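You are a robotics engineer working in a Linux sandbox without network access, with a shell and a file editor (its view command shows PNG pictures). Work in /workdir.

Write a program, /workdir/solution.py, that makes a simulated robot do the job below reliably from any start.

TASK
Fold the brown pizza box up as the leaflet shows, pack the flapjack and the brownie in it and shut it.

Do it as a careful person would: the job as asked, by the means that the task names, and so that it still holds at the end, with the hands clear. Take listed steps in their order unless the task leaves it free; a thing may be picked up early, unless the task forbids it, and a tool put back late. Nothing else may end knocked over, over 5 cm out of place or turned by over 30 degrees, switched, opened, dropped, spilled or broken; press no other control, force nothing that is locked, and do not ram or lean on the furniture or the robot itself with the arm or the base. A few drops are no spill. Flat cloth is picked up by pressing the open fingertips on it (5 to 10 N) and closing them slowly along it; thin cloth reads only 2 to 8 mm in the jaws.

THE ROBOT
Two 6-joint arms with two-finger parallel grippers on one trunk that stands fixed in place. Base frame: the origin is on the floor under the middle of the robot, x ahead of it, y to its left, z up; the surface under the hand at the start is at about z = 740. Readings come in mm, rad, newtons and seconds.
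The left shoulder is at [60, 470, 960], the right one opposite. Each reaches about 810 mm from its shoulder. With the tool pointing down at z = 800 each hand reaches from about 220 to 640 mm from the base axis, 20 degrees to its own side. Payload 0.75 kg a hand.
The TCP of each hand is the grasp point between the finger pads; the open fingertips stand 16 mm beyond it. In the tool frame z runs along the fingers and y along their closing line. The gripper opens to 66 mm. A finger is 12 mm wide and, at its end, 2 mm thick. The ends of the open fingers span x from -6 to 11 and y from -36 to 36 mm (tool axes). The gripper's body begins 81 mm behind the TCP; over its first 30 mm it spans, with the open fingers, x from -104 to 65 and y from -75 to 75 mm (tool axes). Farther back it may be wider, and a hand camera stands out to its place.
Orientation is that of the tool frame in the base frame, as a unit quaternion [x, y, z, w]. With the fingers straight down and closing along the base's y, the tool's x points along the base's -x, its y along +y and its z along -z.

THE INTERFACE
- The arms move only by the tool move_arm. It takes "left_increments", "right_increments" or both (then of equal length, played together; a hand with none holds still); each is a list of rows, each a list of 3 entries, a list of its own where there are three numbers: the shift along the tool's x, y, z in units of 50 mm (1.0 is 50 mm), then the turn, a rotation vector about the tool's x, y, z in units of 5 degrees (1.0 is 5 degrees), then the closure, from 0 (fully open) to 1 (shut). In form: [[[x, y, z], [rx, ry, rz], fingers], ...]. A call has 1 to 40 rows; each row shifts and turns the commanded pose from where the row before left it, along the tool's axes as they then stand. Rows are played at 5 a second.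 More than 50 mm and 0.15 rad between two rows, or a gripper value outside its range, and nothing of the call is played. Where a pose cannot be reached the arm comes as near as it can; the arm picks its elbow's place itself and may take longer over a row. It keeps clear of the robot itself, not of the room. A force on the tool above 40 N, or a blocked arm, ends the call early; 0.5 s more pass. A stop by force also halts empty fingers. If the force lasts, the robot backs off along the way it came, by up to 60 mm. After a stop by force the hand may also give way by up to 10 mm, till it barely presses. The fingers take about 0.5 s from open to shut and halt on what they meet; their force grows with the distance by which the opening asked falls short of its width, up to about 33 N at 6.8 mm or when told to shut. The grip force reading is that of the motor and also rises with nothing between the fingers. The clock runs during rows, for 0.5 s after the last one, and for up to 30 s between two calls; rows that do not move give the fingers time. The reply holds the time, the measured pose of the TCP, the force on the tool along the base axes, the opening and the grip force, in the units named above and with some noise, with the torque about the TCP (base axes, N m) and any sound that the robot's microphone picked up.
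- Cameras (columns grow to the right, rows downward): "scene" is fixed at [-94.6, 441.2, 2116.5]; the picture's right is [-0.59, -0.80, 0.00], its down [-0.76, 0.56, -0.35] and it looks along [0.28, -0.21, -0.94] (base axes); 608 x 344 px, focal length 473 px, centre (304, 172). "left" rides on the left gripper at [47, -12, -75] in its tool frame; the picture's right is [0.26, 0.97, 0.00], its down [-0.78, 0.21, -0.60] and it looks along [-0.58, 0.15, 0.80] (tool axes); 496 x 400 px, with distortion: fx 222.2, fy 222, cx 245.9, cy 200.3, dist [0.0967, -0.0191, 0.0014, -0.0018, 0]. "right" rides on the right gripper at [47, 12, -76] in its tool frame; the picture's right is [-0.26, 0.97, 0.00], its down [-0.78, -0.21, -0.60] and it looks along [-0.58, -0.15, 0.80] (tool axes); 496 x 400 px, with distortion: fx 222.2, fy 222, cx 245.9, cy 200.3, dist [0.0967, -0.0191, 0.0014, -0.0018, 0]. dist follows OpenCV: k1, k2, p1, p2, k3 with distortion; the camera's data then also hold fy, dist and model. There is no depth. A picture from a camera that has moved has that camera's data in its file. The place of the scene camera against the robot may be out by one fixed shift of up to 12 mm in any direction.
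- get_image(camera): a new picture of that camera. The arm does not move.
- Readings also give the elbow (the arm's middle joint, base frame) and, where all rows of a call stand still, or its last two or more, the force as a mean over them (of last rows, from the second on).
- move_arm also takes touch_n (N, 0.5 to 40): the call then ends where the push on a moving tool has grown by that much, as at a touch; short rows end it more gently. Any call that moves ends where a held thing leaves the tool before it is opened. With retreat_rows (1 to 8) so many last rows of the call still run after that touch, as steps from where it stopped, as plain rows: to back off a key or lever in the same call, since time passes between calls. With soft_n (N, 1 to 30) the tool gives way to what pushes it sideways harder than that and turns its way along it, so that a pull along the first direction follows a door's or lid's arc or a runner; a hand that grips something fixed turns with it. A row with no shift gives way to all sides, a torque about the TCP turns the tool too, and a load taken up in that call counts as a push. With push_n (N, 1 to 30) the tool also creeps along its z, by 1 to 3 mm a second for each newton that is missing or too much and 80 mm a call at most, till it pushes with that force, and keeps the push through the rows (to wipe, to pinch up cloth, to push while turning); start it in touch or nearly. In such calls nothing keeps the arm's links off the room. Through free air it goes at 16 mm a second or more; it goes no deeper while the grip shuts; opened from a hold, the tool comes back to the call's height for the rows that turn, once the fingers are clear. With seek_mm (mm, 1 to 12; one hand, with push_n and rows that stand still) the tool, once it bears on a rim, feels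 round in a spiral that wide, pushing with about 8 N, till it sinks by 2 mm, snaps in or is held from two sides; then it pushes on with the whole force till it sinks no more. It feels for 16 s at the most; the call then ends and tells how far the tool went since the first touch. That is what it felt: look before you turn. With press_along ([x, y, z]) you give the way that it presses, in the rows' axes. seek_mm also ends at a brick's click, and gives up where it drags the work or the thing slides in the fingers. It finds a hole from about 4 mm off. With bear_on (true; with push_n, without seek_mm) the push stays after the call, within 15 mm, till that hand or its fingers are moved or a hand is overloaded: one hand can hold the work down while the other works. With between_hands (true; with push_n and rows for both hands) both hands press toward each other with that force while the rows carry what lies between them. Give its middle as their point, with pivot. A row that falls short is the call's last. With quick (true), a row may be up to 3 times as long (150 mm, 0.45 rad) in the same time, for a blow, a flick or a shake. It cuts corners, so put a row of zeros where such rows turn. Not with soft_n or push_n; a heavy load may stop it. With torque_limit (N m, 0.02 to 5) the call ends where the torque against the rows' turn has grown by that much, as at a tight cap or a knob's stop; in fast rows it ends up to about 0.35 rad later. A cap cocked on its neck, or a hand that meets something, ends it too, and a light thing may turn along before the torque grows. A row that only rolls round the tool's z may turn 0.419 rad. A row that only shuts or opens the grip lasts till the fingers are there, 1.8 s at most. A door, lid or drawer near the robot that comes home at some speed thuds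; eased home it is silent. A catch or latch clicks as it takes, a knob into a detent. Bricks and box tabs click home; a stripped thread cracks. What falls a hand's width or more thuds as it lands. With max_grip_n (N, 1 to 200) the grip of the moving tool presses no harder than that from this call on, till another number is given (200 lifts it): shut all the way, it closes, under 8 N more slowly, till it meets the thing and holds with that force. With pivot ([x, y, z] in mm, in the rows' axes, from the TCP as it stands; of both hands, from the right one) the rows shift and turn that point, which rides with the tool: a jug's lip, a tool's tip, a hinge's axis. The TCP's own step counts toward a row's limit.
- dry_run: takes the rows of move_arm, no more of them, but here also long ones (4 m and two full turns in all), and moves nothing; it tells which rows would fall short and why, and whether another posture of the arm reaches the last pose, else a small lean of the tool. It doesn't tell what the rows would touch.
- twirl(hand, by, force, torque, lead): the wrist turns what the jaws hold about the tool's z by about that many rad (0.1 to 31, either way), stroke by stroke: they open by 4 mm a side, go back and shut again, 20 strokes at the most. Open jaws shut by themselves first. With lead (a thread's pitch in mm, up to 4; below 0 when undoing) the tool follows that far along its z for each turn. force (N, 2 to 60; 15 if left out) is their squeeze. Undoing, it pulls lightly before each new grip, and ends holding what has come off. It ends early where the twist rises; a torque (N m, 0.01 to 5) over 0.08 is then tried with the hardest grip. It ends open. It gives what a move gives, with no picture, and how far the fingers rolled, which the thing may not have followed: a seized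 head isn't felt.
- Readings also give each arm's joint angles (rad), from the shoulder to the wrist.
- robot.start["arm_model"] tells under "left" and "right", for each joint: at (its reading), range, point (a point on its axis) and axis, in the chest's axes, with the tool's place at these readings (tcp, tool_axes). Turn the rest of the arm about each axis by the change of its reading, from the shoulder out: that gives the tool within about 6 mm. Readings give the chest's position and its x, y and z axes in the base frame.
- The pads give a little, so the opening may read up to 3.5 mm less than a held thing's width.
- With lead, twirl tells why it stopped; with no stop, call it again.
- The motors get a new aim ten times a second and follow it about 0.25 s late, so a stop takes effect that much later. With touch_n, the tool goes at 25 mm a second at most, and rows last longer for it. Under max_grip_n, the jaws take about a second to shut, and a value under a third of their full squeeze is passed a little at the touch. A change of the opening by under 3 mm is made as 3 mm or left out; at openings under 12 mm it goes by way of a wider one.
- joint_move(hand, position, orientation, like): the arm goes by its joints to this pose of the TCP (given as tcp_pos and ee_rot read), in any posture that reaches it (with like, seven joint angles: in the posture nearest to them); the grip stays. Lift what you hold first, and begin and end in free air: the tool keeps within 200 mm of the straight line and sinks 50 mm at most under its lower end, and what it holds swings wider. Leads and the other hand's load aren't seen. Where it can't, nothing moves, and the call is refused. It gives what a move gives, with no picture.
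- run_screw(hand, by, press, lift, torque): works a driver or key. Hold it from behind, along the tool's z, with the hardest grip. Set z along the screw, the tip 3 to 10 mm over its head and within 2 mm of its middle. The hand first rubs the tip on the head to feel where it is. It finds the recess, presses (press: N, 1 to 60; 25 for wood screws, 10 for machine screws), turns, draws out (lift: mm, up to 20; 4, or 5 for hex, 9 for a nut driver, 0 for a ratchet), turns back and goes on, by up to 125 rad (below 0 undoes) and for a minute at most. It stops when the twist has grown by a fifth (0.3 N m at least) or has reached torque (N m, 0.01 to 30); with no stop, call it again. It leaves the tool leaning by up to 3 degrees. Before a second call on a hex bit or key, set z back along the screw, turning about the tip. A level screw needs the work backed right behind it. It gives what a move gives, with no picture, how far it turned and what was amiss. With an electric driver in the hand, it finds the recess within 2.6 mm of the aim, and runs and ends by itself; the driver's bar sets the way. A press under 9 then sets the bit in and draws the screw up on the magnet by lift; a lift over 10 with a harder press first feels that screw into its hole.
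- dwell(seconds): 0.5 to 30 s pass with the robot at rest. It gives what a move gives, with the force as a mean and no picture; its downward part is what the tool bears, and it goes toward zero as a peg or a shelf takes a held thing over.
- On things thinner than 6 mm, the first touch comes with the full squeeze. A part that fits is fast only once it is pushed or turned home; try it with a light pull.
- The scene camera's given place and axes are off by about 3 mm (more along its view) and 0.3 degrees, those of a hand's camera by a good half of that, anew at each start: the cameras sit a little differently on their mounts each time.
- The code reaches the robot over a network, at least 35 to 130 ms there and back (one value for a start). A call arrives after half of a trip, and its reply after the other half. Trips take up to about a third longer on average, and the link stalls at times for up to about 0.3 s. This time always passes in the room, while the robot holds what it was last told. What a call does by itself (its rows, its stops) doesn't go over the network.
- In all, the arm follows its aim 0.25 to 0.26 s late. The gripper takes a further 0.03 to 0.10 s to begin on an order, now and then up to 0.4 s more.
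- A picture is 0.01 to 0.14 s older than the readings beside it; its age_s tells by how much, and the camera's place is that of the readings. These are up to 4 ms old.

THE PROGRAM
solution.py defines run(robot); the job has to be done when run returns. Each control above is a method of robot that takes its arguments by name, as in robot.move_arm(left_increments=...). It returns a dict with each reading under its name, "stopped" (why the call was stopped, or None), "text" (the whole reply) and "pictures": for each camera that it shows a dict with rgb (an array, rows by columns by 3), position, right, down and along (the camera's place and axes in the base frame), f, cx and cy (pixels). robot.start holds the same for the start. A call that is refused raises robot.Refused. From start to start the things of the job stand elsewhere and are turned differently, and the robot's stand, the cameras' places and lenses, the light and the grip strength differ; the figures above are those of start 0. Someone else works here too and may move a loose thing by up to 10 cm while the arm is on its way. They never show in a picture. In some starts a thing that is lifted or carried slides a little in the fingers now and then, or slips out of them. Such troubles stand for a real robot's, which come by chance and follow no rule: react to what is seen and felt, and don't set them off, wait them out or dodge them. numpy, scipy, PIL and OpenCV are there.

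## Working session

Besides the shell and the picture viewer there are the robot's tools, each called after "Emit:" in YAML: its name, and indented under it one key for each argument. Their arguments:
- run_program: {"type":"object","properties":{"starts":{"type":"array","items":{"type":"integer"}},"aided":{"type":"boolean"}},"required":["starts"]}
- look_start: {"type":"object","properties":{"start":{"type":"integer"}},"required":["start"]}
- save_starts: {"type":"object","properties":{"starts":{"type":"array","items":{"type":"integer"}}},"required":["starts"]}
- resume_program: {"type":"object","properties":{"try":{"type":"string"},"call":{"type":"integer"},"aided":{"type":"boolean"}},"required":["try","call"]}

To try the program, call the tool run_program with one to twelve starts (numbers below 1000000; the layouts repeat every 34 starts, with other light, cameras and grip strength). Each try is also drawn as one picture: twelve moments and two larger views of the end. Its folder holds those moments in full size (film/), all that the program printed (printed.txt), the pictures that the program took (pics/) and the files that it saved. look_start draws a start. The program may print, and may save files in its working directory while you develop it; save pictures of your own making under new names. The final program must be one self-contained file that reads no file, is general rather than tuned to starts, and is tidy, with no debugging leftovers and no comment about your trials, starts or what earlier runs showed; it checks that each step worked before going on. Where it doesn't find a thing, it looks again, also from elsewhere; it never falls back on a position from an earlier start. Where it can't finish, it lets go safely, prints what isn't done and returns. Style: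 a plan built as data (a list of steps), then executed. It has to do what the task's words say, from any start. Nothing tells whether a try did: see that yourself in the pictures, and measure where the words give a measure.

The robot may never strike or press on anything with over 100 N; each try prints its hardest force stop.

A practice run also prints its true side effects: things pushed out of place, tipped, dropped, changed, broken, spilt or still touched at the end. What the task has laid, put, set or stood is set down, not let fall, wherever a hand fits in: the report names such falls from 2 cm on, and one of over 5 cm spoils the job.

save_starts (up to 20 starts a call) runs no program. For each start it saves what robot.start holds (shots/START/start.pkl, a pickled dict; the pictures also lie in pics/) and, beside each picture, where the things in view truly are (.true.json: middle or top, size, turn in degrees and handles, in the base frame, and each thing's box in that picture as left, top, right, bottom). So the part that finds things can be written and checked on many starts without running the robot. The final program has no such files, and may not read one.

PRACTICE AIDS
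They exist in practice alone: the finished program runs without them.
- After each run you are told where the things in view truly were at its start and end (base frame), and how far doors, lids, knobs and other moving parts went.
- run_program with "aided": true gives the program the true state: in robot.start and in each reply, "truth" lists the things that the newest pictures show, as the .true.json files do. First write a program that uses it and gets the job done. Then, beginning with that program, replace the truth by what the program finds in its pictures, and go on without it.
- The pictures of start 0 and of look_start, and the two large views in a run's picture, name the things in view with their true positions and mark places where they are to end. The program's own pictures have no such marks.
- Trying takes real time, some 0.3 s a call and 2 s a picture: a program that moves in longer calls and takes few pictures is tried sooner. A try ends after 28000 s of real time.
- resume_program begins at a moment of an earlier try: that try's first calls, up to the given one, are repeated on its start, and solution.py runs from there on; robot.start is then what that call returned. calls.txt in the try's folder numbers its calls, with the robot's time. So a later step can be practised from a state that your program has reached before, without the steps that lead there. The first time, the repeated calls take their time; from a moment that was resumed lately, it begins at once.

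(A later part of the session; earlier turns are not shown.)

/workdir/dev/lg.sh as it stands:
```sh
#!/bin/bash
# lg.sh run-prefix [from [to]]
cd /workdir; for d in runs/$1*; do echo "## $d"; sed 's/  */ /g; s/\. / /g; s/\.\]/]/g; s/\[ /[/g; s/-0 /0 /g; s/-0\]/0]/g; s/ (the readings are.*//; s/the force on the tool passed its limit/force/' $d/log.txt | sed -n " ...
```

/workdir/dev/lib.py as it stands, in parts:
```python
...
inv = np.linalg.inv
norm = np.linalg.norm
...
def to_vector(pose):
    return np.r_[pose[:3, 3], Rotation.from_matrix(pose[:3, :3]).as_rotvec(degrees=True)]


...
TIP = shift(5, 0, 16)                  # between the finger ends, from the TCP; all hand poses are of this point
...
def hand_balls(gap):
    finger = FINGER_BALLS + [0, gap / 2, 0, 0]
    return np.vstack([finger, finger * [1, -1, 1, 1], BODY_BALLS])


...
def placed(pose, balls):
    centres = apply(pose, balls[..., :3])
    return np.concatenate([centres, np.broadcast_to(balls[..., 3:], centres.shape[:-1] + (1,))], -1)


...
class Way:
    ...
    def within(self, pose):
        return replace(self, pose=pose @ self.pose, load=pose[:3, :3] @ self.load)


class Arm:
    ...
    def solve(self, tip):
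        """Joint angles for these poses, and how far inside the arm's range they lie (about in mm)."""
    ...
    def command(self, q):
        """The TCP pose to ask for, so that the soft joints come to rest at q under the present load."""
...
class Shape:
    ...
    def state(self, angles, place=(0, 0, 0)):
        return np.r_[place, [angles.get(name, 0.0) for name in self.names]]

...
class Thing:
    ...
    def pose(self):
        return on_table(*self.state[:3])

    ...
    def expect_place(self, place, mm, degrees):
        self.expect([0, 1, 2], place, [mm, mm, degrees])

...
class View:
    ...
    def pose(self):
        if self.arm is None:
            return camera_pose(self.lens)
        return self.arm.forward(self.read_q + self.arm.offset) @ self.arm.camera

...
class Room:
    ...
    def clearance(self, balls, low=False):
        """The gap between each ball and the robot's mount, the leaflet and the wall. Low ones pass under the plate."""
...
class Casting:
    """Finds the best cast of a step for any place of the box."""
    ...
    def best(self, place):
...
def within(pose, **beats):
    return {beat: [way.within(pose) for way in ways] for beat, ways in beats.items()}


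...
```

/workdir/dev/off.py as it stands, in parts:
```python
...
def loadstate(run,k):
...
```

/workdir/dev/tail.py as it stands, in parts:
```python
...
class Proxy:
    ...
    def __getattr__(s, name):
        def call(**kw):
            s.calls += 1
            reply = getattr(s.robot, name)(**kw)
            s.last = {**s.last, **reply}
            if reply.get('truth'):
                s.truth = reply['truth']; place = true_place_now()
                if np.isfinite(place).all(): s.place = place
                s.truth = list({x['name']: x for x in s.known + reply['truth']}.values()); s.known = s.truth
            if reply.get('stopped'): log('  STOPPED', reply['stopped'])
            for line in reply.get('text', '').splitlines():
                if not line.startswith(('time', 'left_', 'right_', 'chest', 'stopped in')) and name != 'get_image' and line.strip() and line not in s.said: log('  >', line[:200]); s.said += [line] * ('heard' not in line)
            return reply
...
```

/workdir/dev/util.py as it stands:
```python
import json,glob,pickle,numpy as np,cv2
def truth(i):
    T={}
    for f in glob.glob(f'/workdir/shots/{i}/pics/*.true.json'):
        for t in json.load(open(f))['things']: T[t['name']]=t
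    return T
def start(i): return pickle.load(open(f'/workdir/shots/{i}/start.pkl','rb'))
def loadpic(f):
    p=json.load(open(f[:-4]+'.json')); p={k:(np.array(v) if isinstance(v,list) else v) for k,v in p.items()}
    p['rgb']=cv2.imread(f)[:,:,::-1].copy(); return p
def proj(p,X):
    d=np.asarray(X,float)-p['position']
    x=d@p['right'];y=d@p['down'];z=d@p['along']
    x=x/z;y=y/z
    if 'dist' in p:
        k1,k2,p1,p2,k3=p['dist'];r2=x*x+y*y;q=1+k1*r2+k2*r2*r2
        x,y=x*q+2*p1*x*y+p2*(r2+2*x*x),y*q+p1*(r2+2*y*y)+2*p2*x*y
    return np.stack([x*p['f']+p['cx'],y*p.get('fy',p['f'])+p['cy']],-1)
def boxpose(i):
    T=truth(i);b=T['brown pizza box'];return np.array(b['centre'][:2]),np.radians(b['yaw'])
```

```bash
cd /workdir && dev/lg.sh 049 1 75
```

```text
## runs/049_start12
[1 2s] > right joints allow a turn about the tool's z of: [2.967, -2.967]
[2 5s] > left joints allow a turn about the tool's z of: [2.967, -2.967]
[4 10s] > left joints allow a turn about the tool's z of: [2.618, -3.316]
[6 18s] > left joints allow a turn about the tool's z of: [0.349, -5.76]
[8 21s] > left joints allow a turn about the tool's z of: [1.396, -4.538]
[10 30s] > left joints allow a turn about the tool's z of: [4.014, -2.094]
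[12 33s] > left joints allow a turn about the tool's z of: [5.411, -0.524]
[14 36s] > left joints allow a turn about the tool's z of: [5.76, -0.349]
[17 43s] > right joints allow a turn about the tool's z of: [2.793, -3.142]
[19 47s] > right joints allow a turn about the tool's z of: [5.585, -0.349]
[23 54s] > right joints allow a turn about the tool's z of: [4.887, -1.047]
[25 62s] > right joints allow a turn about the tool's z of: [2.094, -4.014]
[26 66s] > right joints allow a turn about the tool's z of: [1.047, -4.887]
[28 69s] > right joints allow a turn about the tool's z of: [0.175, -5.76]
[31 81s] survey err [-8 1 0] [array([437., -264., -76]), array([249., -357., 38])] x=330 y=9 fx=257 fy=-355 fz=748 fyaw=-143 bx=443 by=-264 bz=748 byaw=-76
[31 81s] == 0 fold up the right wall
[31 81s] park [437 -264 -76]
[33 114s] r confirm [437 -262 -76] 
[37 121s] took w46.2 f3.6 bz=780
[38 123s] > right joints allow a turn about the tool's z of: [3.491, -2.618]
[39 124s] > right joints allow a turn about the tool's z of: [3.316, -2.618]
[41 129s] laid bx=560 by=-442 bz=748 byaw=-60
[42 129s] r confirm [555 -440 -60] 
[43 132s] parked [555 -440 -60] 
[43 132s] slide [322 10 0] -> [340 -30 0]
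[45 138s] l confirm err [-6 -1 0] 
[46 141s] l take lag[-1 1 -2] F[-6 7 21] w66 y=8
[47 143s] > left joints allow a turn about the tool's z of: [1.571, -4.538]
[48 144s] > left joints allow a turn about the tool's z of: [1.571, -4.363]
[48 144s] l leave lag[1 4 -1] F[0 2 -2] w66 x=349 y=-26
[48 144s] slid to [340 -30 0] 
[50 152s] > right joints allow a turn about the tool's z of: [1.92, -4.014]
[52 155s] inspect err [-7 1 0] | 
[52 155s] cast right spare 16 at [342 -25 1]
[53 161s] > left joints allow a turn about the tool's z of: [5.585, -0.524]
[54 161s] l confirm err [-8 0 1] 
[55 164s] l hold lag[1 4 1] F[-1 4 22] w0 yaw=2
[58 168s] held F[-1 -1 27] load[0 0 -22] 
[60 172s] r confirm err [-6 1 0] 
[61 175s] > right joints allow a turn about the tool's z of: [1.222, -4.712]
[61 175s] r touch lag[0 -3 2] F[-10 -9 16] w64 
[62 177s] r push lag[-4 -3 1] F[19 2 -2] w66 
[63 179s] r flick lag[2 -8 -4] F[15 1 6] w66 RS=43 x=345 yaw=-0
[63 179s] finger [46 54] F[15 2 6] 
[64 182s] > right joints allow a turn about the tool's z of: [1.396, -4.712]
[64 182s] r bend lag[-7 -3 -5] F[1 0 1] w22 RS=17
[64 182s] finger [162 50] F[0 0 1] 
[65 190s] finger [164 50] F[0 0 0] 
[66 192s] r back lag[5 -3 2] F[-1 0 -1] w44 
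[67 195s] l let go lag[1 3 -1] F[0 -1 -1] w0 
[72 210s] inspect err [-7 1 0] | 
[72 210s] cast right spare 16 at [338 -25 0]
[74 216s] l confirm err [-8 1 0] 
[75 219s] l hold lag[-3 1 0] F[-1 4 24] w0 
[75 219s] held F[-1 4 24] load[0 0 -12] 
[77 223s] r confirm err [-7 2 0] 
[78 227s] r reach lag[-4 4 2] F[3 2 -1] w66 
[79 231s] r bend lag[-6 -2 -7] F[0 0 2] w22 
[79 231s] finger [163 48] F[0 0 2] 
[80 238s] finger [166 49] F[0 0 1] y=-28
[81 240s] r back lag[4 -2 2] F[0 1 -1] w44 
[82 243s] l let go lag[-2 0 -4] F[0 0 -1] w0 
[85 255s] > right joints allow a turn about the tool's z of: [1.92, -4.189]
[87 258s] inspect err [-7 2 0] RS:22/18 | 
[87 258s] cast right spare 16 at [338 -26 -1]
[89 264s] l confirm err [-8 1 0] 
[90 267s] l hold lag[-1 1 1] F[-1 3 22] w0 
[93 271s] held F[0 -2 25] load[0 0 -24] 
[95 275s] r confirm err [-7 2 0] 
[96 279s] r reach lag[9 -1 4] F[7 5 -1] w66 RS=42
[97 282s] r bend lag[10 0 5] F[4 -1 10] w22 RS=139 rb=-8 rf=-8
[97 282s] finger [140 41] F[4 -1 10] 
[98 283s] finger [142 41] F[5 0 10] RS=141 rb=-13 rf=-13
[99 284s] finger [144 41] F[6 1 12] RS=143 rb=-18 rf=-18
[100 285s] finger [146 40] F[7 1 13] RS=146 rb=-24 rf=-24
## runs/049_start24
[1 2s] > left joints allow a turn about the tool's z of: [2.967, -2.967]
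[2 5s] > right joints allow a turn about the tool's z of: [2.967, -2.967]
[4 10s] > left joints allow a turn about the tool's z of: [2.443, -3.491]
[6 17s] > left joints allow a turn about the tool's z of: [0.175, -5.76]
[8 21s] > left joints allow a turn about the tool's z of: [1.396, -4.538]
[10 30s] > left joints allow a turn about the tool's z of: [4.014, -1.92]
[11 34s] > left joints allow a turn about the tool's z of: [5.061, -0.873]
[13 36s] > left joints allow a turn about the tool's z of: [4.712, -1.396]
[15 38s] > left joints allow a turn about the tool's z of: [5.585, -0.349]
[18 46s] > right joints allow a turn about the tool's z of: [2.793, -3.142]
[20 50s] > right joints allow a turn about the tool's z of: [0.349, -5.585]
[22 54s] > right joints allow a turn about the tool's z of: [0.698, -5.411]
[24 57s] > right joints allow a turn about the tool's z of: [1.745, -4.189]
[26 66s] > right joints allow a turn about the tool's z of: [4.538, -1.396]
[27 69s] > right joints allow a turn about the tool's z of: [5.585, -0.349]
[29 72s] > right joints allow a turn about the tool's z of: [5.236, -0.698]
[31 81s] > right joints allow a turn about the tool's z of: [3.142, -2.793]
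[33 90s] survey err [3 2 0] [array([388., -23., 71]), array([615., -179., -62])] x=468 y=274 yaw=10 fx=387 fy=-24 fz=748 fyaw=71 bx=613 by=-176 bz=748 byaw=118
[33 90s] == 0 fold up the right wall
[33 90s] park [388 -23 71]
[34 127s] > right joints allow a turn about the tool's z of: [4.363, -1.571]
[35 127s] r confirm [388 -23 71] 
[36 128s] > right joints allow a turn about the tool's z of: [4.363, -1.745]
[39 134s] took w50.4 f3.7 fx=385 fy=-28 fz=775
[40 137s] > right joints allow a turn about the tool's z of: [5.585, -0.524]
[43 143s] laid fx=691 fy=-264 fz=748 fyaw=92
[44 143s] r confirm [691 -266 91] 
[45 148s] parked [691 -266 91] 
[45 148s] slide [471 276 10] -> [440 30 26]
[46 156s] > left joints allow a turn about the tool's z of: [1.047, -5.061]
[47 156s] l confirm err [3 1 0] 
[48 158s] > left joints allow a turn about the tool's z of: [0.873, -5.061]
[48 158s] l take lag[0 1 -1] F[-4 5 20] w66 
[49 166s] > left joints allow a turn about the tool's z of: [1.745, -4.363]
[50 168s] > left joints allow a turn about the tool's z of: [1.745, -4.189]
[50 168s] l leave lag[-1 -2 2] F[0 1 -1] w66 x=455 y=51 yaw=13
[50 168s] slid to [440 30 26] 
[52 176s] > left joints allow a turn about the tool's z of: [4.887, -1.047]
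[54 180s] inspect err [1 0 0] | 
[54 180s] slide [456 51 13] -> [440 60 18]
[55 184s] > left joints allow a turn about the tool's z of: [3.84, -2.094]
[56 184s] l confirm err [1 2 -1] 
[57 187s] > left joints allow a turn about the tool's z of: [4.014, -2.094]
[57 187s] l take lag[5 5 -2] F[-4 9 22] w66 
[58 188s] > left joints allow a turn about the tool's z of: [4.189, -1.92]
[59 190s] l leave lag[2 3 -2] F[0 0 -1] w66 x=445 y=57
[59 190s] slid to [440 60 18] 
[61 198s] > left joints allow a turn about the tool's z of: [4.363, -1.571]
[63 202s] inspect err [2 1 0] | 
[63 202s] cast left spare 7 at [447 58 14]
[65 207s] r confirm err [0 0 0] 
[66 210s] > right joints allow a turn about the tool's z of: [1.571, -4.363]
[66 210s] r hold lag[1 -1 2] F[-7 -6 19] w0 
[69 213s] held F[3 2 24] load[0 0 -31] 
[71 218s] l confirm err [2 0 0] 
[72 220s] l touch lag[0 2 1] F[-6 8 14] w64 
[73 222s] l push lag[-2 3 0] F[17 1 -2] w66 
[74 225s] l flick lag[1 4 -1] F[16 -1 8] w66 RS=50
[74 225s] finger [49 57] F[15 3 8] 
[75 228s] > left joints allow a turn about the tool's z of: [4.887, -1.222]
[75 228s] l bend lag[-11 1 -8] F[0 0 1] w22 RS=22
[75 228s] finger [165 53] F[0 0 1] 
[76 236s] finger [168 53] F[-1 0 0] 
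[77 238s] > left joints allow a turn about the tool's z of: [5.061, -1.047]
[77 238s] l back lag[1 1 2] F[1 0 -2] w44 
[78 241s] r let go lag[1 0 1] F[0 0 -1] w0 
[83 256s] inspect err [2 1 0] rf:3/0 | 
[83 256s] cast left spare 10 at [447 59 14]
[85 262s] r confirm err [1 2 0] 
[86 265s] r hold lag[6 0 2] F[-7 -4 20] w0 y=60
[87 266s] > right joints allow a turn about the tool's z of: [1.745, -4.363]
[89 269s] held F[2 4 23] load[0 0 -30] 
[91 273s] l confirm err [2 2 0] 
[92 277s] l reach lag[4 -1 9] F[7 -3 -3] w66 RS=49
[93 280s] l bend lag[5 -2 8] F[4 -3 7] w23 RS=139 rb=-7 rf=-7
```

```bash
cd /workdir && sed -i "s/line.startswith(('time', 'left_', 'right_', 'chest', 'stopped in'))/line.startswith(('time', 'left_', 'right_', 'chest', 'stopped in', 'left joints allow', 'right joints allow'))/" dev/tail.py; sed -i 's/\$d\/log.txt |/$d\/log.txt | grep -v "joints allow" |/' dev/lg.sh; grep -n "def " dev/ops0.py | cut -c1-110; sed -n '/def flick/,/^    def [a-z]*2/p' dev/ops0.py | head -40 | cut -c1-240; dev/lg.sh 049_start12 56 120;  dev/lg.sh 049_start24 46 70
```

```text
2:def unit(v): return np.asarray(v,float)/np.linalg.norm(v)
3:def leaning(lean,side,flip=1):
7:def hinge(u,v,push): return T([u,v,0],rotv([0,0,np.radians(push)]))
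9:    def __init__(s,robot):
11:    def look(s,*cams):
13:    def at(s,a): return (inv(s.F)@a.tip()@T(s.pt,np.eye(3)))[:3,3]
14:    def show(s,tag,a): print(s.g.r['time_s'],tag,s.at(a).round(1),'F',s.F[:3,:3].T@a.force,state(s.g.r['tru
15:    def P(s,u,v,z,az,tilt,roll=0): return s.B@T([u,v,z],orient(az,tilt,roll))
16:    def up(s,a,h=90,**kw):
18:    def park(s,a):
20:    def hold(s,a,u,v,az,tilt,roll=0,f=26,side=(0,0)):
23:    def drag(s,a,to):
25:    def setup(s,H,O,flip):
27:        def Q(x,z): return F@T([x,0,z],O)@T(-pt,np.eye(3))
28:        def A(th,r): t=np.radians(th);return Q(-r*np.cos(t),r*np.sin(t))
29:        def ld(th,f,ft=0): t=np.radians(th);return F[:3,:3]@[f*np.cos(t)+ft*np.sin(t),0,-f*np.sin(t)+ft*np.
31:    def lift(s,a,Q,A,ld,r,N,top,lead,step=5):
40:    def crease(s,a,H,r,O,flip,top,N=20,wait=7):
51:    def front(s,a,side,flip):
61:    def roll(s,a,side,flip):
63:        def to(x,z,w,lean,f=0,**kw):
69:    def ear(s,a,su,sv,O,top=108,r=44,z=20,wait=6):
71:        def A(th,z=z): t=np.radians(th);return s.B@T([su*(86.5+z*.17-r*np.sin(t)),sv*(88.3+r*np.cos(t)),z],
77:    def twist(s,a,su,sv,flip,top=140,r=40,z=30,wait=7,wall=86,t0=0):
81:        def A(th,z=z): return W@T([0,0,0],rotv([0,0,su*sv*np.radians(th)]))@T([0,sv*r,z],O)
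89:    def flick(s,a,Q,A,ld,r,N,top,n=6,z0=-1.5):
97:    def front(s,a,side,flip):
108:    def over(s,a,H,O,flip,top,rr=48,wait=7):
120:    def roll(s,a,side,flip,rho=20):
122:        def to(x,z,w,lean,f=0,**kw):
131:    def front(s,a,b,side,flip):
136:        def Q(x,z,lean): return F@T([x,0,z],leaning(lean,side,flip))@T(-s.pt,np.eye(3))
137:        def A(th,r,lean): t=np.radians(th);return Q(-r*np.cos(t),r*np.sin(t),lean)
145:    def roll(s,a,side,flip,rho=24):
147:        def to(x,z,w,lean,f=0,**kw):
155:    def carry(s,a,su,v,flip,to,yaw):
159:    def crease(s,a,H,r,O,flip,top,N=18,wait=7,peak=50):
169:    def shut(s,a,b):
172:        def lid(bw,l): return B@Tv(91.5,1.5)@Rx(bw)@Tv(57.1)@Rx(l)
179:        def P(bw,l,r,off,tilt): return T((lid(bw,l)@Tv(r,-1.5-off))[:3,3],B[:3,:3]@orient(-90,tilt,0))
188:    def over2(s,a,H,O,flip,top,rr=38,wait=7):
195:    def shut2(s,a,b):
198:        def lid(bw,l): return B@Tv(91.5,1.5)@Rx(bw)@Tv(57.1)@Rx(l)
199:        def P(bw,l,r,off,tilt): return T((lid(bw,l)@Tv(r,-1.5-off))[:3,3],B[:3,:3]@orient(-90,tilt,0))
209:    def shut2(s,a,b):
212:        def lid(bw,l): return B@Tv(91.5,1.5)@Rx(bw)@Tv(57.1)@Rx(l)
213:        def P(bw,l,r,off,tilt): return T((lid(bw,l)@Tv(r,-1.5-off))[:3,3],B[:3,:3]@orient(-90,tilt,0))
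225:    def shut3(s,a,b):
228:        def lid(bw,l): return B@Tv(91.5,1.5)@Rx(bw)@Tv(57.1)@Rx(l)
229:        def P(bw,l,r,off,tilt): return T((lid(bw,l)@Tv(r,-1.5-off))[:3,3],B[:3,:3]@orient(-90,tilt,0))
245:    def tuck(s,a,b,flip,e=30,sf=31,top=112):
248:        def V(beta,t,w,f=0):
252:        def to(beta,t,w,f=(0,0),mm=8):
259:    def tuck(s,a,b,flip,e=30):
262:        def lid(bw,l): return B@Tv(91.5,1.5)@Rx(bw)@Tv(57.1)@Rx(l)
263:        def P(bw,l,r,off,tilt): return T((lid(bw,l)@Tv(r,-1.5-off))[:3,3],B[:3,:3]@orient(-90,tilt,0))
265:        def V(beta,t,w,f=0):
269:        def to(beta,t,w,f=(0,0),mm=8):
    def flick(s,a,Q,A,ld,r,N,top,n=6,z0=-1.5):
        g=s.g
        g.go(a,Q(-r-14,a.goal[2,3]-740),Q(-r-12,20));g.go(a,Q(-r-9,4),mm=12);g.go(a,Q(-r-9,z0))
        g.go(a,Q(-r,z0),mm=3);g.go(a,Q(-r,0),Q(-r,0),load=ld(0,N));s.show('push',a);rad=-s.at(a)[0]
        rows=[]
        for t in np.linspace(0,top,n+1)[1:]: rows+=a.rows([A(t,rad)],load=ld(t,N,min(4,t/3)+1.5))
        g.play({a:rows});s.show('flick',a);p=s.at(a)
        return np.degrees(np.arctan2(p[2],-p[0])),np.hypot(p[2],p[0])
    def front(s,a,side,flip):
        g=s.g;O=leaning(10,side,flip);Q,A,ld=s.setup(hinge(0,-152,90),O,flip);r=59.5
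        g.jump(a,Q(-r-12,90));a.grip=0
        th,rad=s.flick(a,Q,A,ld,r,18,45,8)
        g.go(a,A(th,r+25),load=[0,0,0]);s.show('off',a)
        Q,A,ld=s.setup(hinge(0,-91.5,90),O,flip)
        g.go(a,Q(-140,60),Q(-140,20),Q(-135,3));g.go(a,Q(-112,1),mm=6);s.show('under',a)
        g.go(a,A(10,108),A(25,102),A(45,100),load=ld(45,0,2),mm=10);s.show('45',a)
        g.go(a,A(60,100),A(75,100),load=ld(75,0,2));s.show('75',a)
        g.go(a,A(95,100),load=ld(90,0,2));g.take(s.robot.dwell(seconds=3));s.show('95',a);s.look('scene','left','right')
        g.go(a,A(70,100),A(45,105),A(42,150),Q(-150,140),load=[0,0,0]);s.show('free',a)
    def over(s,a,H,O,flip,top,rr=48,wait=7):
        g=s.g;Q,A,ld=s.setup(H,O,flip)
        g.jump(a,Q(-45,100));a.grip=0;g.go(a,A(45,rr+5))
        g.go(a,*[A(t,rr) for t in np.arange(58,135,8)],A(135,rr),mm=10,load=ld(135,0,4));s.show('135',a)
        g.go(a,A(142,rr),A(top,rr),load=ld(top,0,10));s.show('top',a);f=10
        for k in range(4):
            p=s.at(a);th=np.degrees(np.arctan2(p[2],-p[0]))
            if th>top-1.5: break
            f+=4;g.go(a,a.goal,load=ld(top,0,f));s.show(f'more th{th:.0f} f{f}',a)
        g.take(s.robot.dwell(seconds=wait));s.show('held',a)
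        g.go(a,*[A(t,rr) for t in np.arange(top,70,-10)],load=[0,0,0]);s.show('back',a)
        g.go(a,Q(s.at(a)[0]-8,90));s.show('free',a)
    def roll(s,a,side,flip,rho=20):
        g=s.g;s.F=F=s.B@hinge(0,-91.5,90)
        def to(x,z,w,lean,f=0,**kw):
            s.pt=np.array([0,flip*w/2,0]);g.go(a,F@T([x,0,z],leaning(lean,side,flip))@T(-s.pt,np.eye(3)),mm=8,grip=1-w/66,load=F[:3,:3]@np.array(f if f else [0,0,0]),**kw);s.show(f'roll {x:.0f} {z:.0f} {w}',a)
        to(-110,140,66,10);to(-95,75,66,10);to(-50,78,66,10,[2,0,1]);to(-3,58.6+rho,66,10,[4,0,0])
        for t in (20,40,60,80,100,115):
            t=np.radians(t);to(rho*np.sin(t),58.6+rho*np.cos(t),66,10,[12*np.cos(t),0,-12*np.sin(t)])
        g.take(s.robot.dwell(seconds=5));s.show('held',a)
        to(26,38,66,8,[-3,0,-6]);to(28,28,66,4,[-3,0,-3]);to(16,22,66,0,[-4,0,-1]);g.snap('left')
## runs/049_start12
[104 296s] finger [160 41] F[11 4 12] rb=-76 rf=-76
[105 298s] r back lag[5 -1 -3] F[0 0 -2] w44 RS=95 rb=-42 rf=-42
[106 300s] l let go lag[1 1 -2] F[0 0 -1] w0 
[111 316s] inspect err [-7 1 0] rb:-20/-42 rf:-20/-42 | 
[111 316s] == 1 fold up the left wall
[111 316s] slide [337 -25 -1] -> [420 -90 8]
[113 321s] r confirm err [-7 0 0] rb:-20/-42 
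[114 325s] r take lag[-2 -5 -1] F[-1 -2 -1] w2 RS=93 x=343
[116 329s] r leave lag[1 -4 2] F[0 0 -2] w30 x=426 y=-91 yaw=8
[116 329s] slid to [420 -90 8] 
[120 340s] inspect err [-7 3 0] rb:-20/-42 | 
[120 340s] cast left spare 8 at [419 -88 8]
[122 345s] r confirm err [-6 1 0] rb:-20/-42 
[123 348s] r hold lag[1 4 4] F[-7 -5 24] w0 y=-89
[126 351s] held F[7 4 21] load[0 0 -30] 
[128 356s] l confirm err [-6 1 0] rb:-20/-42 
[129 358s] l touch lag[4 6 -2] F[-4 15 19] w66 
[130 360s] l push lag[1 1 0] F[-18 12 7] w66 
[131 362s] STOPPED stopped in row 3 (left hand): the arm was blocked (hand on something outside); the commanded pose is now the measured one
[131 362s] > stops so far: 1
[131 362s] TROUBLE in play: stopped: stopped in row 3 (left hand): the arm was blocked (hand on something outside); the commanded pose is now the measured one x=429
[138 383s] inspect err [-7 3 0] rb:-20/-42 | 
[138 383s] cast left spare 8 at [421 -87 8]
[140 388s] r confirm err [-7 2 0] rb:-20/-42 
[141 391s] r hold lag[2 -2 4] F[-5 -5 21] w0 
[144 395s] held F[3 2 24] load[0 0 -31] 
[146 399s] l confirm err [-6 2 0] rb:-20/-42 
[147 402s] l touch lag[4 6 -2] F[-2 13 21] w66 
[148 404s] l push lag[1 0 1] F[-18 10 6] w66 
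[149 405s] STOPPED stopped in row 3 (left hand): the arm was blocked (hand on something outside); the commanded pose is now the measured one
[149 405s] > stops so far: 2
[149 405s] TROUBLE in play: stopped: stopped in row 3 (left hand): the arm was blocked (hand on something outside); the commanded pose is now the measured one 
[156 426s] inspect err [-7 2 0] rb:-20/-42 | 
[156 426s] cast left spare 9 at [423 -86 8]
[158 431s] r confirm err [-7 2 0] rb:-20/-42 
[159 434s] r hold lag[1 3 3] F[-6 -5 22] w0 y=-87
[162 438s] held F[7 4 23] load[0 0 -32] 
[164 442s] l confirm err [-6 1 0] rb:-20/-42 
[165 445s] l touch lag[2 2 -2] F[-3 14 21] w65 
[166 447s] l push lag[1 -2 0] F[-19 14 8] w66 
[167 448s] STOPPED stopped in row 4 (left hand): the arm was blocked (hand on something outside); the commanded pose is now the measured one
[167 448s] > stops so far: 3
[167 448s] TROUBLE in play: stopped: stopped in row 4 (left hand): the arm was blocked (hand on something outside); the commanded pose is now the measured one x=431
[174 469s] inspect err [-7 2 0] rb:-20/-42 | 
[174 469s] cast left spare 9 at [423 -86 8]
[176 475s] r confirm err [-7 1 0] rb:-20/-42 
[177 478s] r hold lag[3 2 4] F[-8 -6 25] w0 
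[177 478s] held F[-7 -7 25] load[0 0 -12] 
[179 482s] l confirm err [-6 1 0] rb:-20/-42 
[180 484s] l touch lag[1 4 -2] F[-2 14 19] w65 
[181 486s] l push lag[4 1 1] F[-15 6 2] w66 x=435
[182 488s] STOPPED stopped in row 6 (left hand): the arm was blocked (hand on something outside); the commanded pose is now the measured one
[182 488s] > stops so far: 4
[182 488s] TROUBLE in play: stopped: stopped in row 6 (left hand): the arm was blocked (hand on something outside); the commanded pose is now the measured one x=437 y=-84
[188 507s] inspect err [-7 2 0] rb:-20/-42 | 
FAILED Traceback (most recent call last):
 File "solution.py", line 2136, in run
 carry_out(rig, stations, plan); plan.pop(0)
 ~~~~~~~~~^^^^^^^^^^^^^^^^^^^^^
 File "solution.py", line 2018, in carry_out
 raise Trouble(f'could not {step.title}')
<run_path>.Trouble: could not fold up the left wall

[189 507s] end 
## runs/049_start24
[96 283s] finger [147 46] F[8 -2 11] RS=146 rb=-27 rf=-27
[97 284s] finger [149 46] F[9 -2 13] rb=-30 rf=-30
[98 285s] finger [152 47] F[11 -3 13] RS=151 rb=-42 rf=-42
[99 293s] finger [161 48] F[10 -4 10] RS=160 rb=-75 rf=-75
[100 295s] l back lag[2 -1 4] F[1 -1 -2] w44 RS=95 rb=-42 rf=-42
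[101 298s] r let go lag[4 -1 -1] F[1 0 -1] w0 y=57
[106 314s] inspect err [2 1 0] rb:-20/-42 rf:-20/-42 | 
[106 314s] == 1 fold up the left wall
[106 314s] park [615 -179 -62]
[106 314s] TROUBLE in park: no place to lay a bar aside 
[109 323s] inspect err [2 2 0] rb:-20/-42 rf:-20/-42 | 
[109 323s] park [615 -179 -62]
[109 323s] TROUBLE in park: no place to lay a bar aside 
[112 332s] inspect err [2 1 0] rb:-20/-42 rf:-20/-42 | 
[112 332s] park [615 -179 -62]
[112 332s] TROUBLE in park: no place to lay a bar aside 
[115 340s] inspect err [2 0 0] rb:-20/-42 rf:-20/-42 | 
[115 340s] park [615 -179 -62]
[115 340s] TROUBLE in park: no place to lay a bar aside 
[118 349s] inspect err [2 1 0] rb:-20/-42 rf:-20/-42 | 
FAILED Traceback (most recent call last):
 File "solution.py", line 2136, in run
 carry_out(rig, stations, plan); plan.pop(0)
 ~~~~~~~~~^^^^^^^^^^^^^^^^^^^^^
 File "solution.py", line 2018, in carry_out
```

```bash
cd /workdir && sed -n 159,168p dev/ops0.py | cut -c1-240; dev/lg.sh 049_start12 52 55; cat > /tmp/a.py <<'E'
from off import *
rig,plan=loadstate('049_start12',1)
box=rig.room.box
box.expect_place([419,-88,8.],1,1)
c=Casting(rig,plan[0],box.angles).best(box.state[:3])
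for b in ('touch','flick','bend'):
  for w in c.roles[0].beats[b][-1:]:
    p=box.pose@w.pose;q,s=c.arm.solve(p);print(b,p[:3,3],p[:3,2],p[:3,0],q,s,rig.room.clearance(placed(p,hand_balls(66))).min(), placed(p,hand_balls(66))[:,2].min())
w=c.roles[1].beats['hold'][-1];p=box.pose@w.pose;print(p[:3,3],p[:3,2],p[:3,0])
E
OMP_NUM_THREADS=1 ./py /tmp/a.py; ls runs/049_start12/film
```

```text
    def crease(s,a,H,r,O,flip,top,N=18,wait=7,peak=50):
        g=s.g;Q,A,ld=s.setup(H,O,flip)
        g.jump(a,Q(-r-12,90));a.grip=0
        th,rad=s.flick(a,Q,A,ld,r,N,peak,8)
        g.go(a,A(th,r+22),load=[0,0,0]);s.show('off',a);rr=r-12
        g.go(a,Q(-r-14,35),Q(-r-12,3),A(3,r));g.go(a,A(15,r-4),A(30,r-9),A(45,rr),load=ld(45,0,3),mm=6);s.show('45',a)
        g.go(a,*[A(t,rr) for t in np.arange(55,top,8)],A(top,rr),mm=10,load=ld(top,0,5));s.show('over',a)
        g.take(s.robot.dwell(seconds=wait));s.show('held',a)
        g.go(a,*[A(t,rr) for t in np.arange(top,top*.58-15,-10)],load=[0,0,0])
        g.go(a,Q(s.at(a)[0]-8,r+30));s.show('free',a)
## runs/049_start12
[100 285s] finger [146 40] F[7 1 13] RS=146 rb=-24 rf=-24
[101 286s] finger [148 41] F[7 2 14] RS=147 rb=-29 rf=-29
[102 287s] finger [150 41] F[7 -1 17] RS=150 rb=-38 rf=-38
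[103 288s] finger [159 41] F[11 6 12] RS=159 rb=-68 rf=-68
touch [ 297.9 -109.6  747.2] [ 0.2 -0.4 -0.9] [-0.1  0.9 -0.4] [-68.8  53.4  66.2   4.4  34.   12.1] 13.998333920672636 19.004312698998376 747.3015389886592
flick [ 329.2 -105.2  791.5] [ 0.2 -0.4 -0.9] [-0.1  0.9 -0.4] [-65.6  50.5  62.7   1.6  40.3  17.5] 26.634113417143666 50.307830033393486 791.5023033566242
bend [383.7 -97.5 768. ] [ 0.2 -0.4 -0.9] [-0.1  0.9 -0.4] [-60.2  57.   54.4  -2.1  42.   25. ] 21.902097128179008 104.81128046628703 768.0323509386468
[ 435.8 -110.9  743. ] [-0.1  0.5 -0.8] [-0.1  0.8  0.5]
00_0s.png
01_30s.png
02_50s.png
03_81s.png
04_127s.png
05_172s.png
06_203s.png
07_255s.png
08_298s.png
09_372s.png
10_437s.png
11_507s.png
```

```bash
cd /workdir && cat > /tmp/a.py <<'E'
from off import *
def show(run,k,place,tag):
    rig,plan=loadstate(run,k);box=rig.room.box;box.expect_place(place,1,1)
    c=Casting(rig,plan[0],box.angles).best(box.state[:3]);a=c.arm
    for b,ks in (('push',[-1]),('flick',[0,2,5,-1])):
        for k in ks:
            w=c.roles[0].beats[b][k].within(box.pose);q,s=a.solve(w.pose);a.load=w.load;a.lean*=0
            cmd=a.seat@a.command(q)@TIP;a.load=np.zeros(3);c0=a.seat@a.command(q)@TIP
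            print(tag,a.name,b,k,'mm',round(norm((cmd-c0)[:3,3])),'deg',round(norm(to_vector(inv(c0)@cmd)[3:]),1),'dq',a.solve(cmd)[0]-a.solve(c0)[0])
show('049_start12',1,[419,-88,8.],'blocked')
show('049_start12',0,[342,-25,1.],'ok')
show('049_start24',0,[447,58,14.],'ok')
E
OMP_NUM_THREADS=1 ./py /tmp/a.py; grep -rl "blocked" runs/*/log.txt runs/*/printed.txt 2>/dev/null | head
```

```text
blocked left push -1 mm 82 deg 6.3 dq [ 6.9 -0.3 -0.4  1.3 -0.4  0.3]
blocked left flick 0 mm 83 deg 6.5 dq [ 7.  -0.5 -0.6  1.3 -0.5  0.3]
blocked left flick 2 mm 85 deg 6.6 dq [ 7.2 -0.2 -0.4  1.4 -0.4  0.3]
blocked left flick 5 mm 81 deg 6.3 dq [ 6.8  0.9  0.2  1.3 -0.1  0.2]
blocked left flick -1 mm 75 deg 6.0 dq [6.1 1.5 0.6 1.2 0.1 0.2]
ok right push -1 mm 64 deg 7.3 dq [ 5.1  0.8  1.3  0.2  2.1 -0.3]
ok right flick 0 mm 64 deg 7.2 dq [ 5.1  0.5  1.2  0.3  2.1 -0.3]
ok right flick 2 mm 67 deg 7.7 dq [ 5.3  0.8  1.4  0.2  2.1 -0.3]
ok right flick 5 mm 68 deg 8.0 dq [ 5.   1.6  1.8 -0.1  2.  -0.2]
ok right flick -1 mm 66 deg 7.9 dq [ 4.5  2.1  2.  -0.4  1.8 -0.2]
ok left push -1 mm 72 deg 7.6 dq [-5.7  0.7  1.1 -0.5  2.   0.3]
ok left flick 0 mm 72 deg 7.6 dq [-5.8  0.5  1.  -0.6  2.   0.3]
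ok left flick 2 mm 75 deg 8.0 dq [-5.9  0.8  1.2 -0.5  2.1  0.3]
ok left flick 5 mm 75 deg 8.4 dq [-5.6  1.6  1.7 -0.1  2.   0.2]
ok left flick -1 mm 72 deg 8.2 dq [-5.   2.1  1.9  0.1  1.8  0.2]
runs/028_start12/log.txt
runs/049_start12/log.txt
runs/028_start12/printed.txt
runs/049_start12/printed.txt
```

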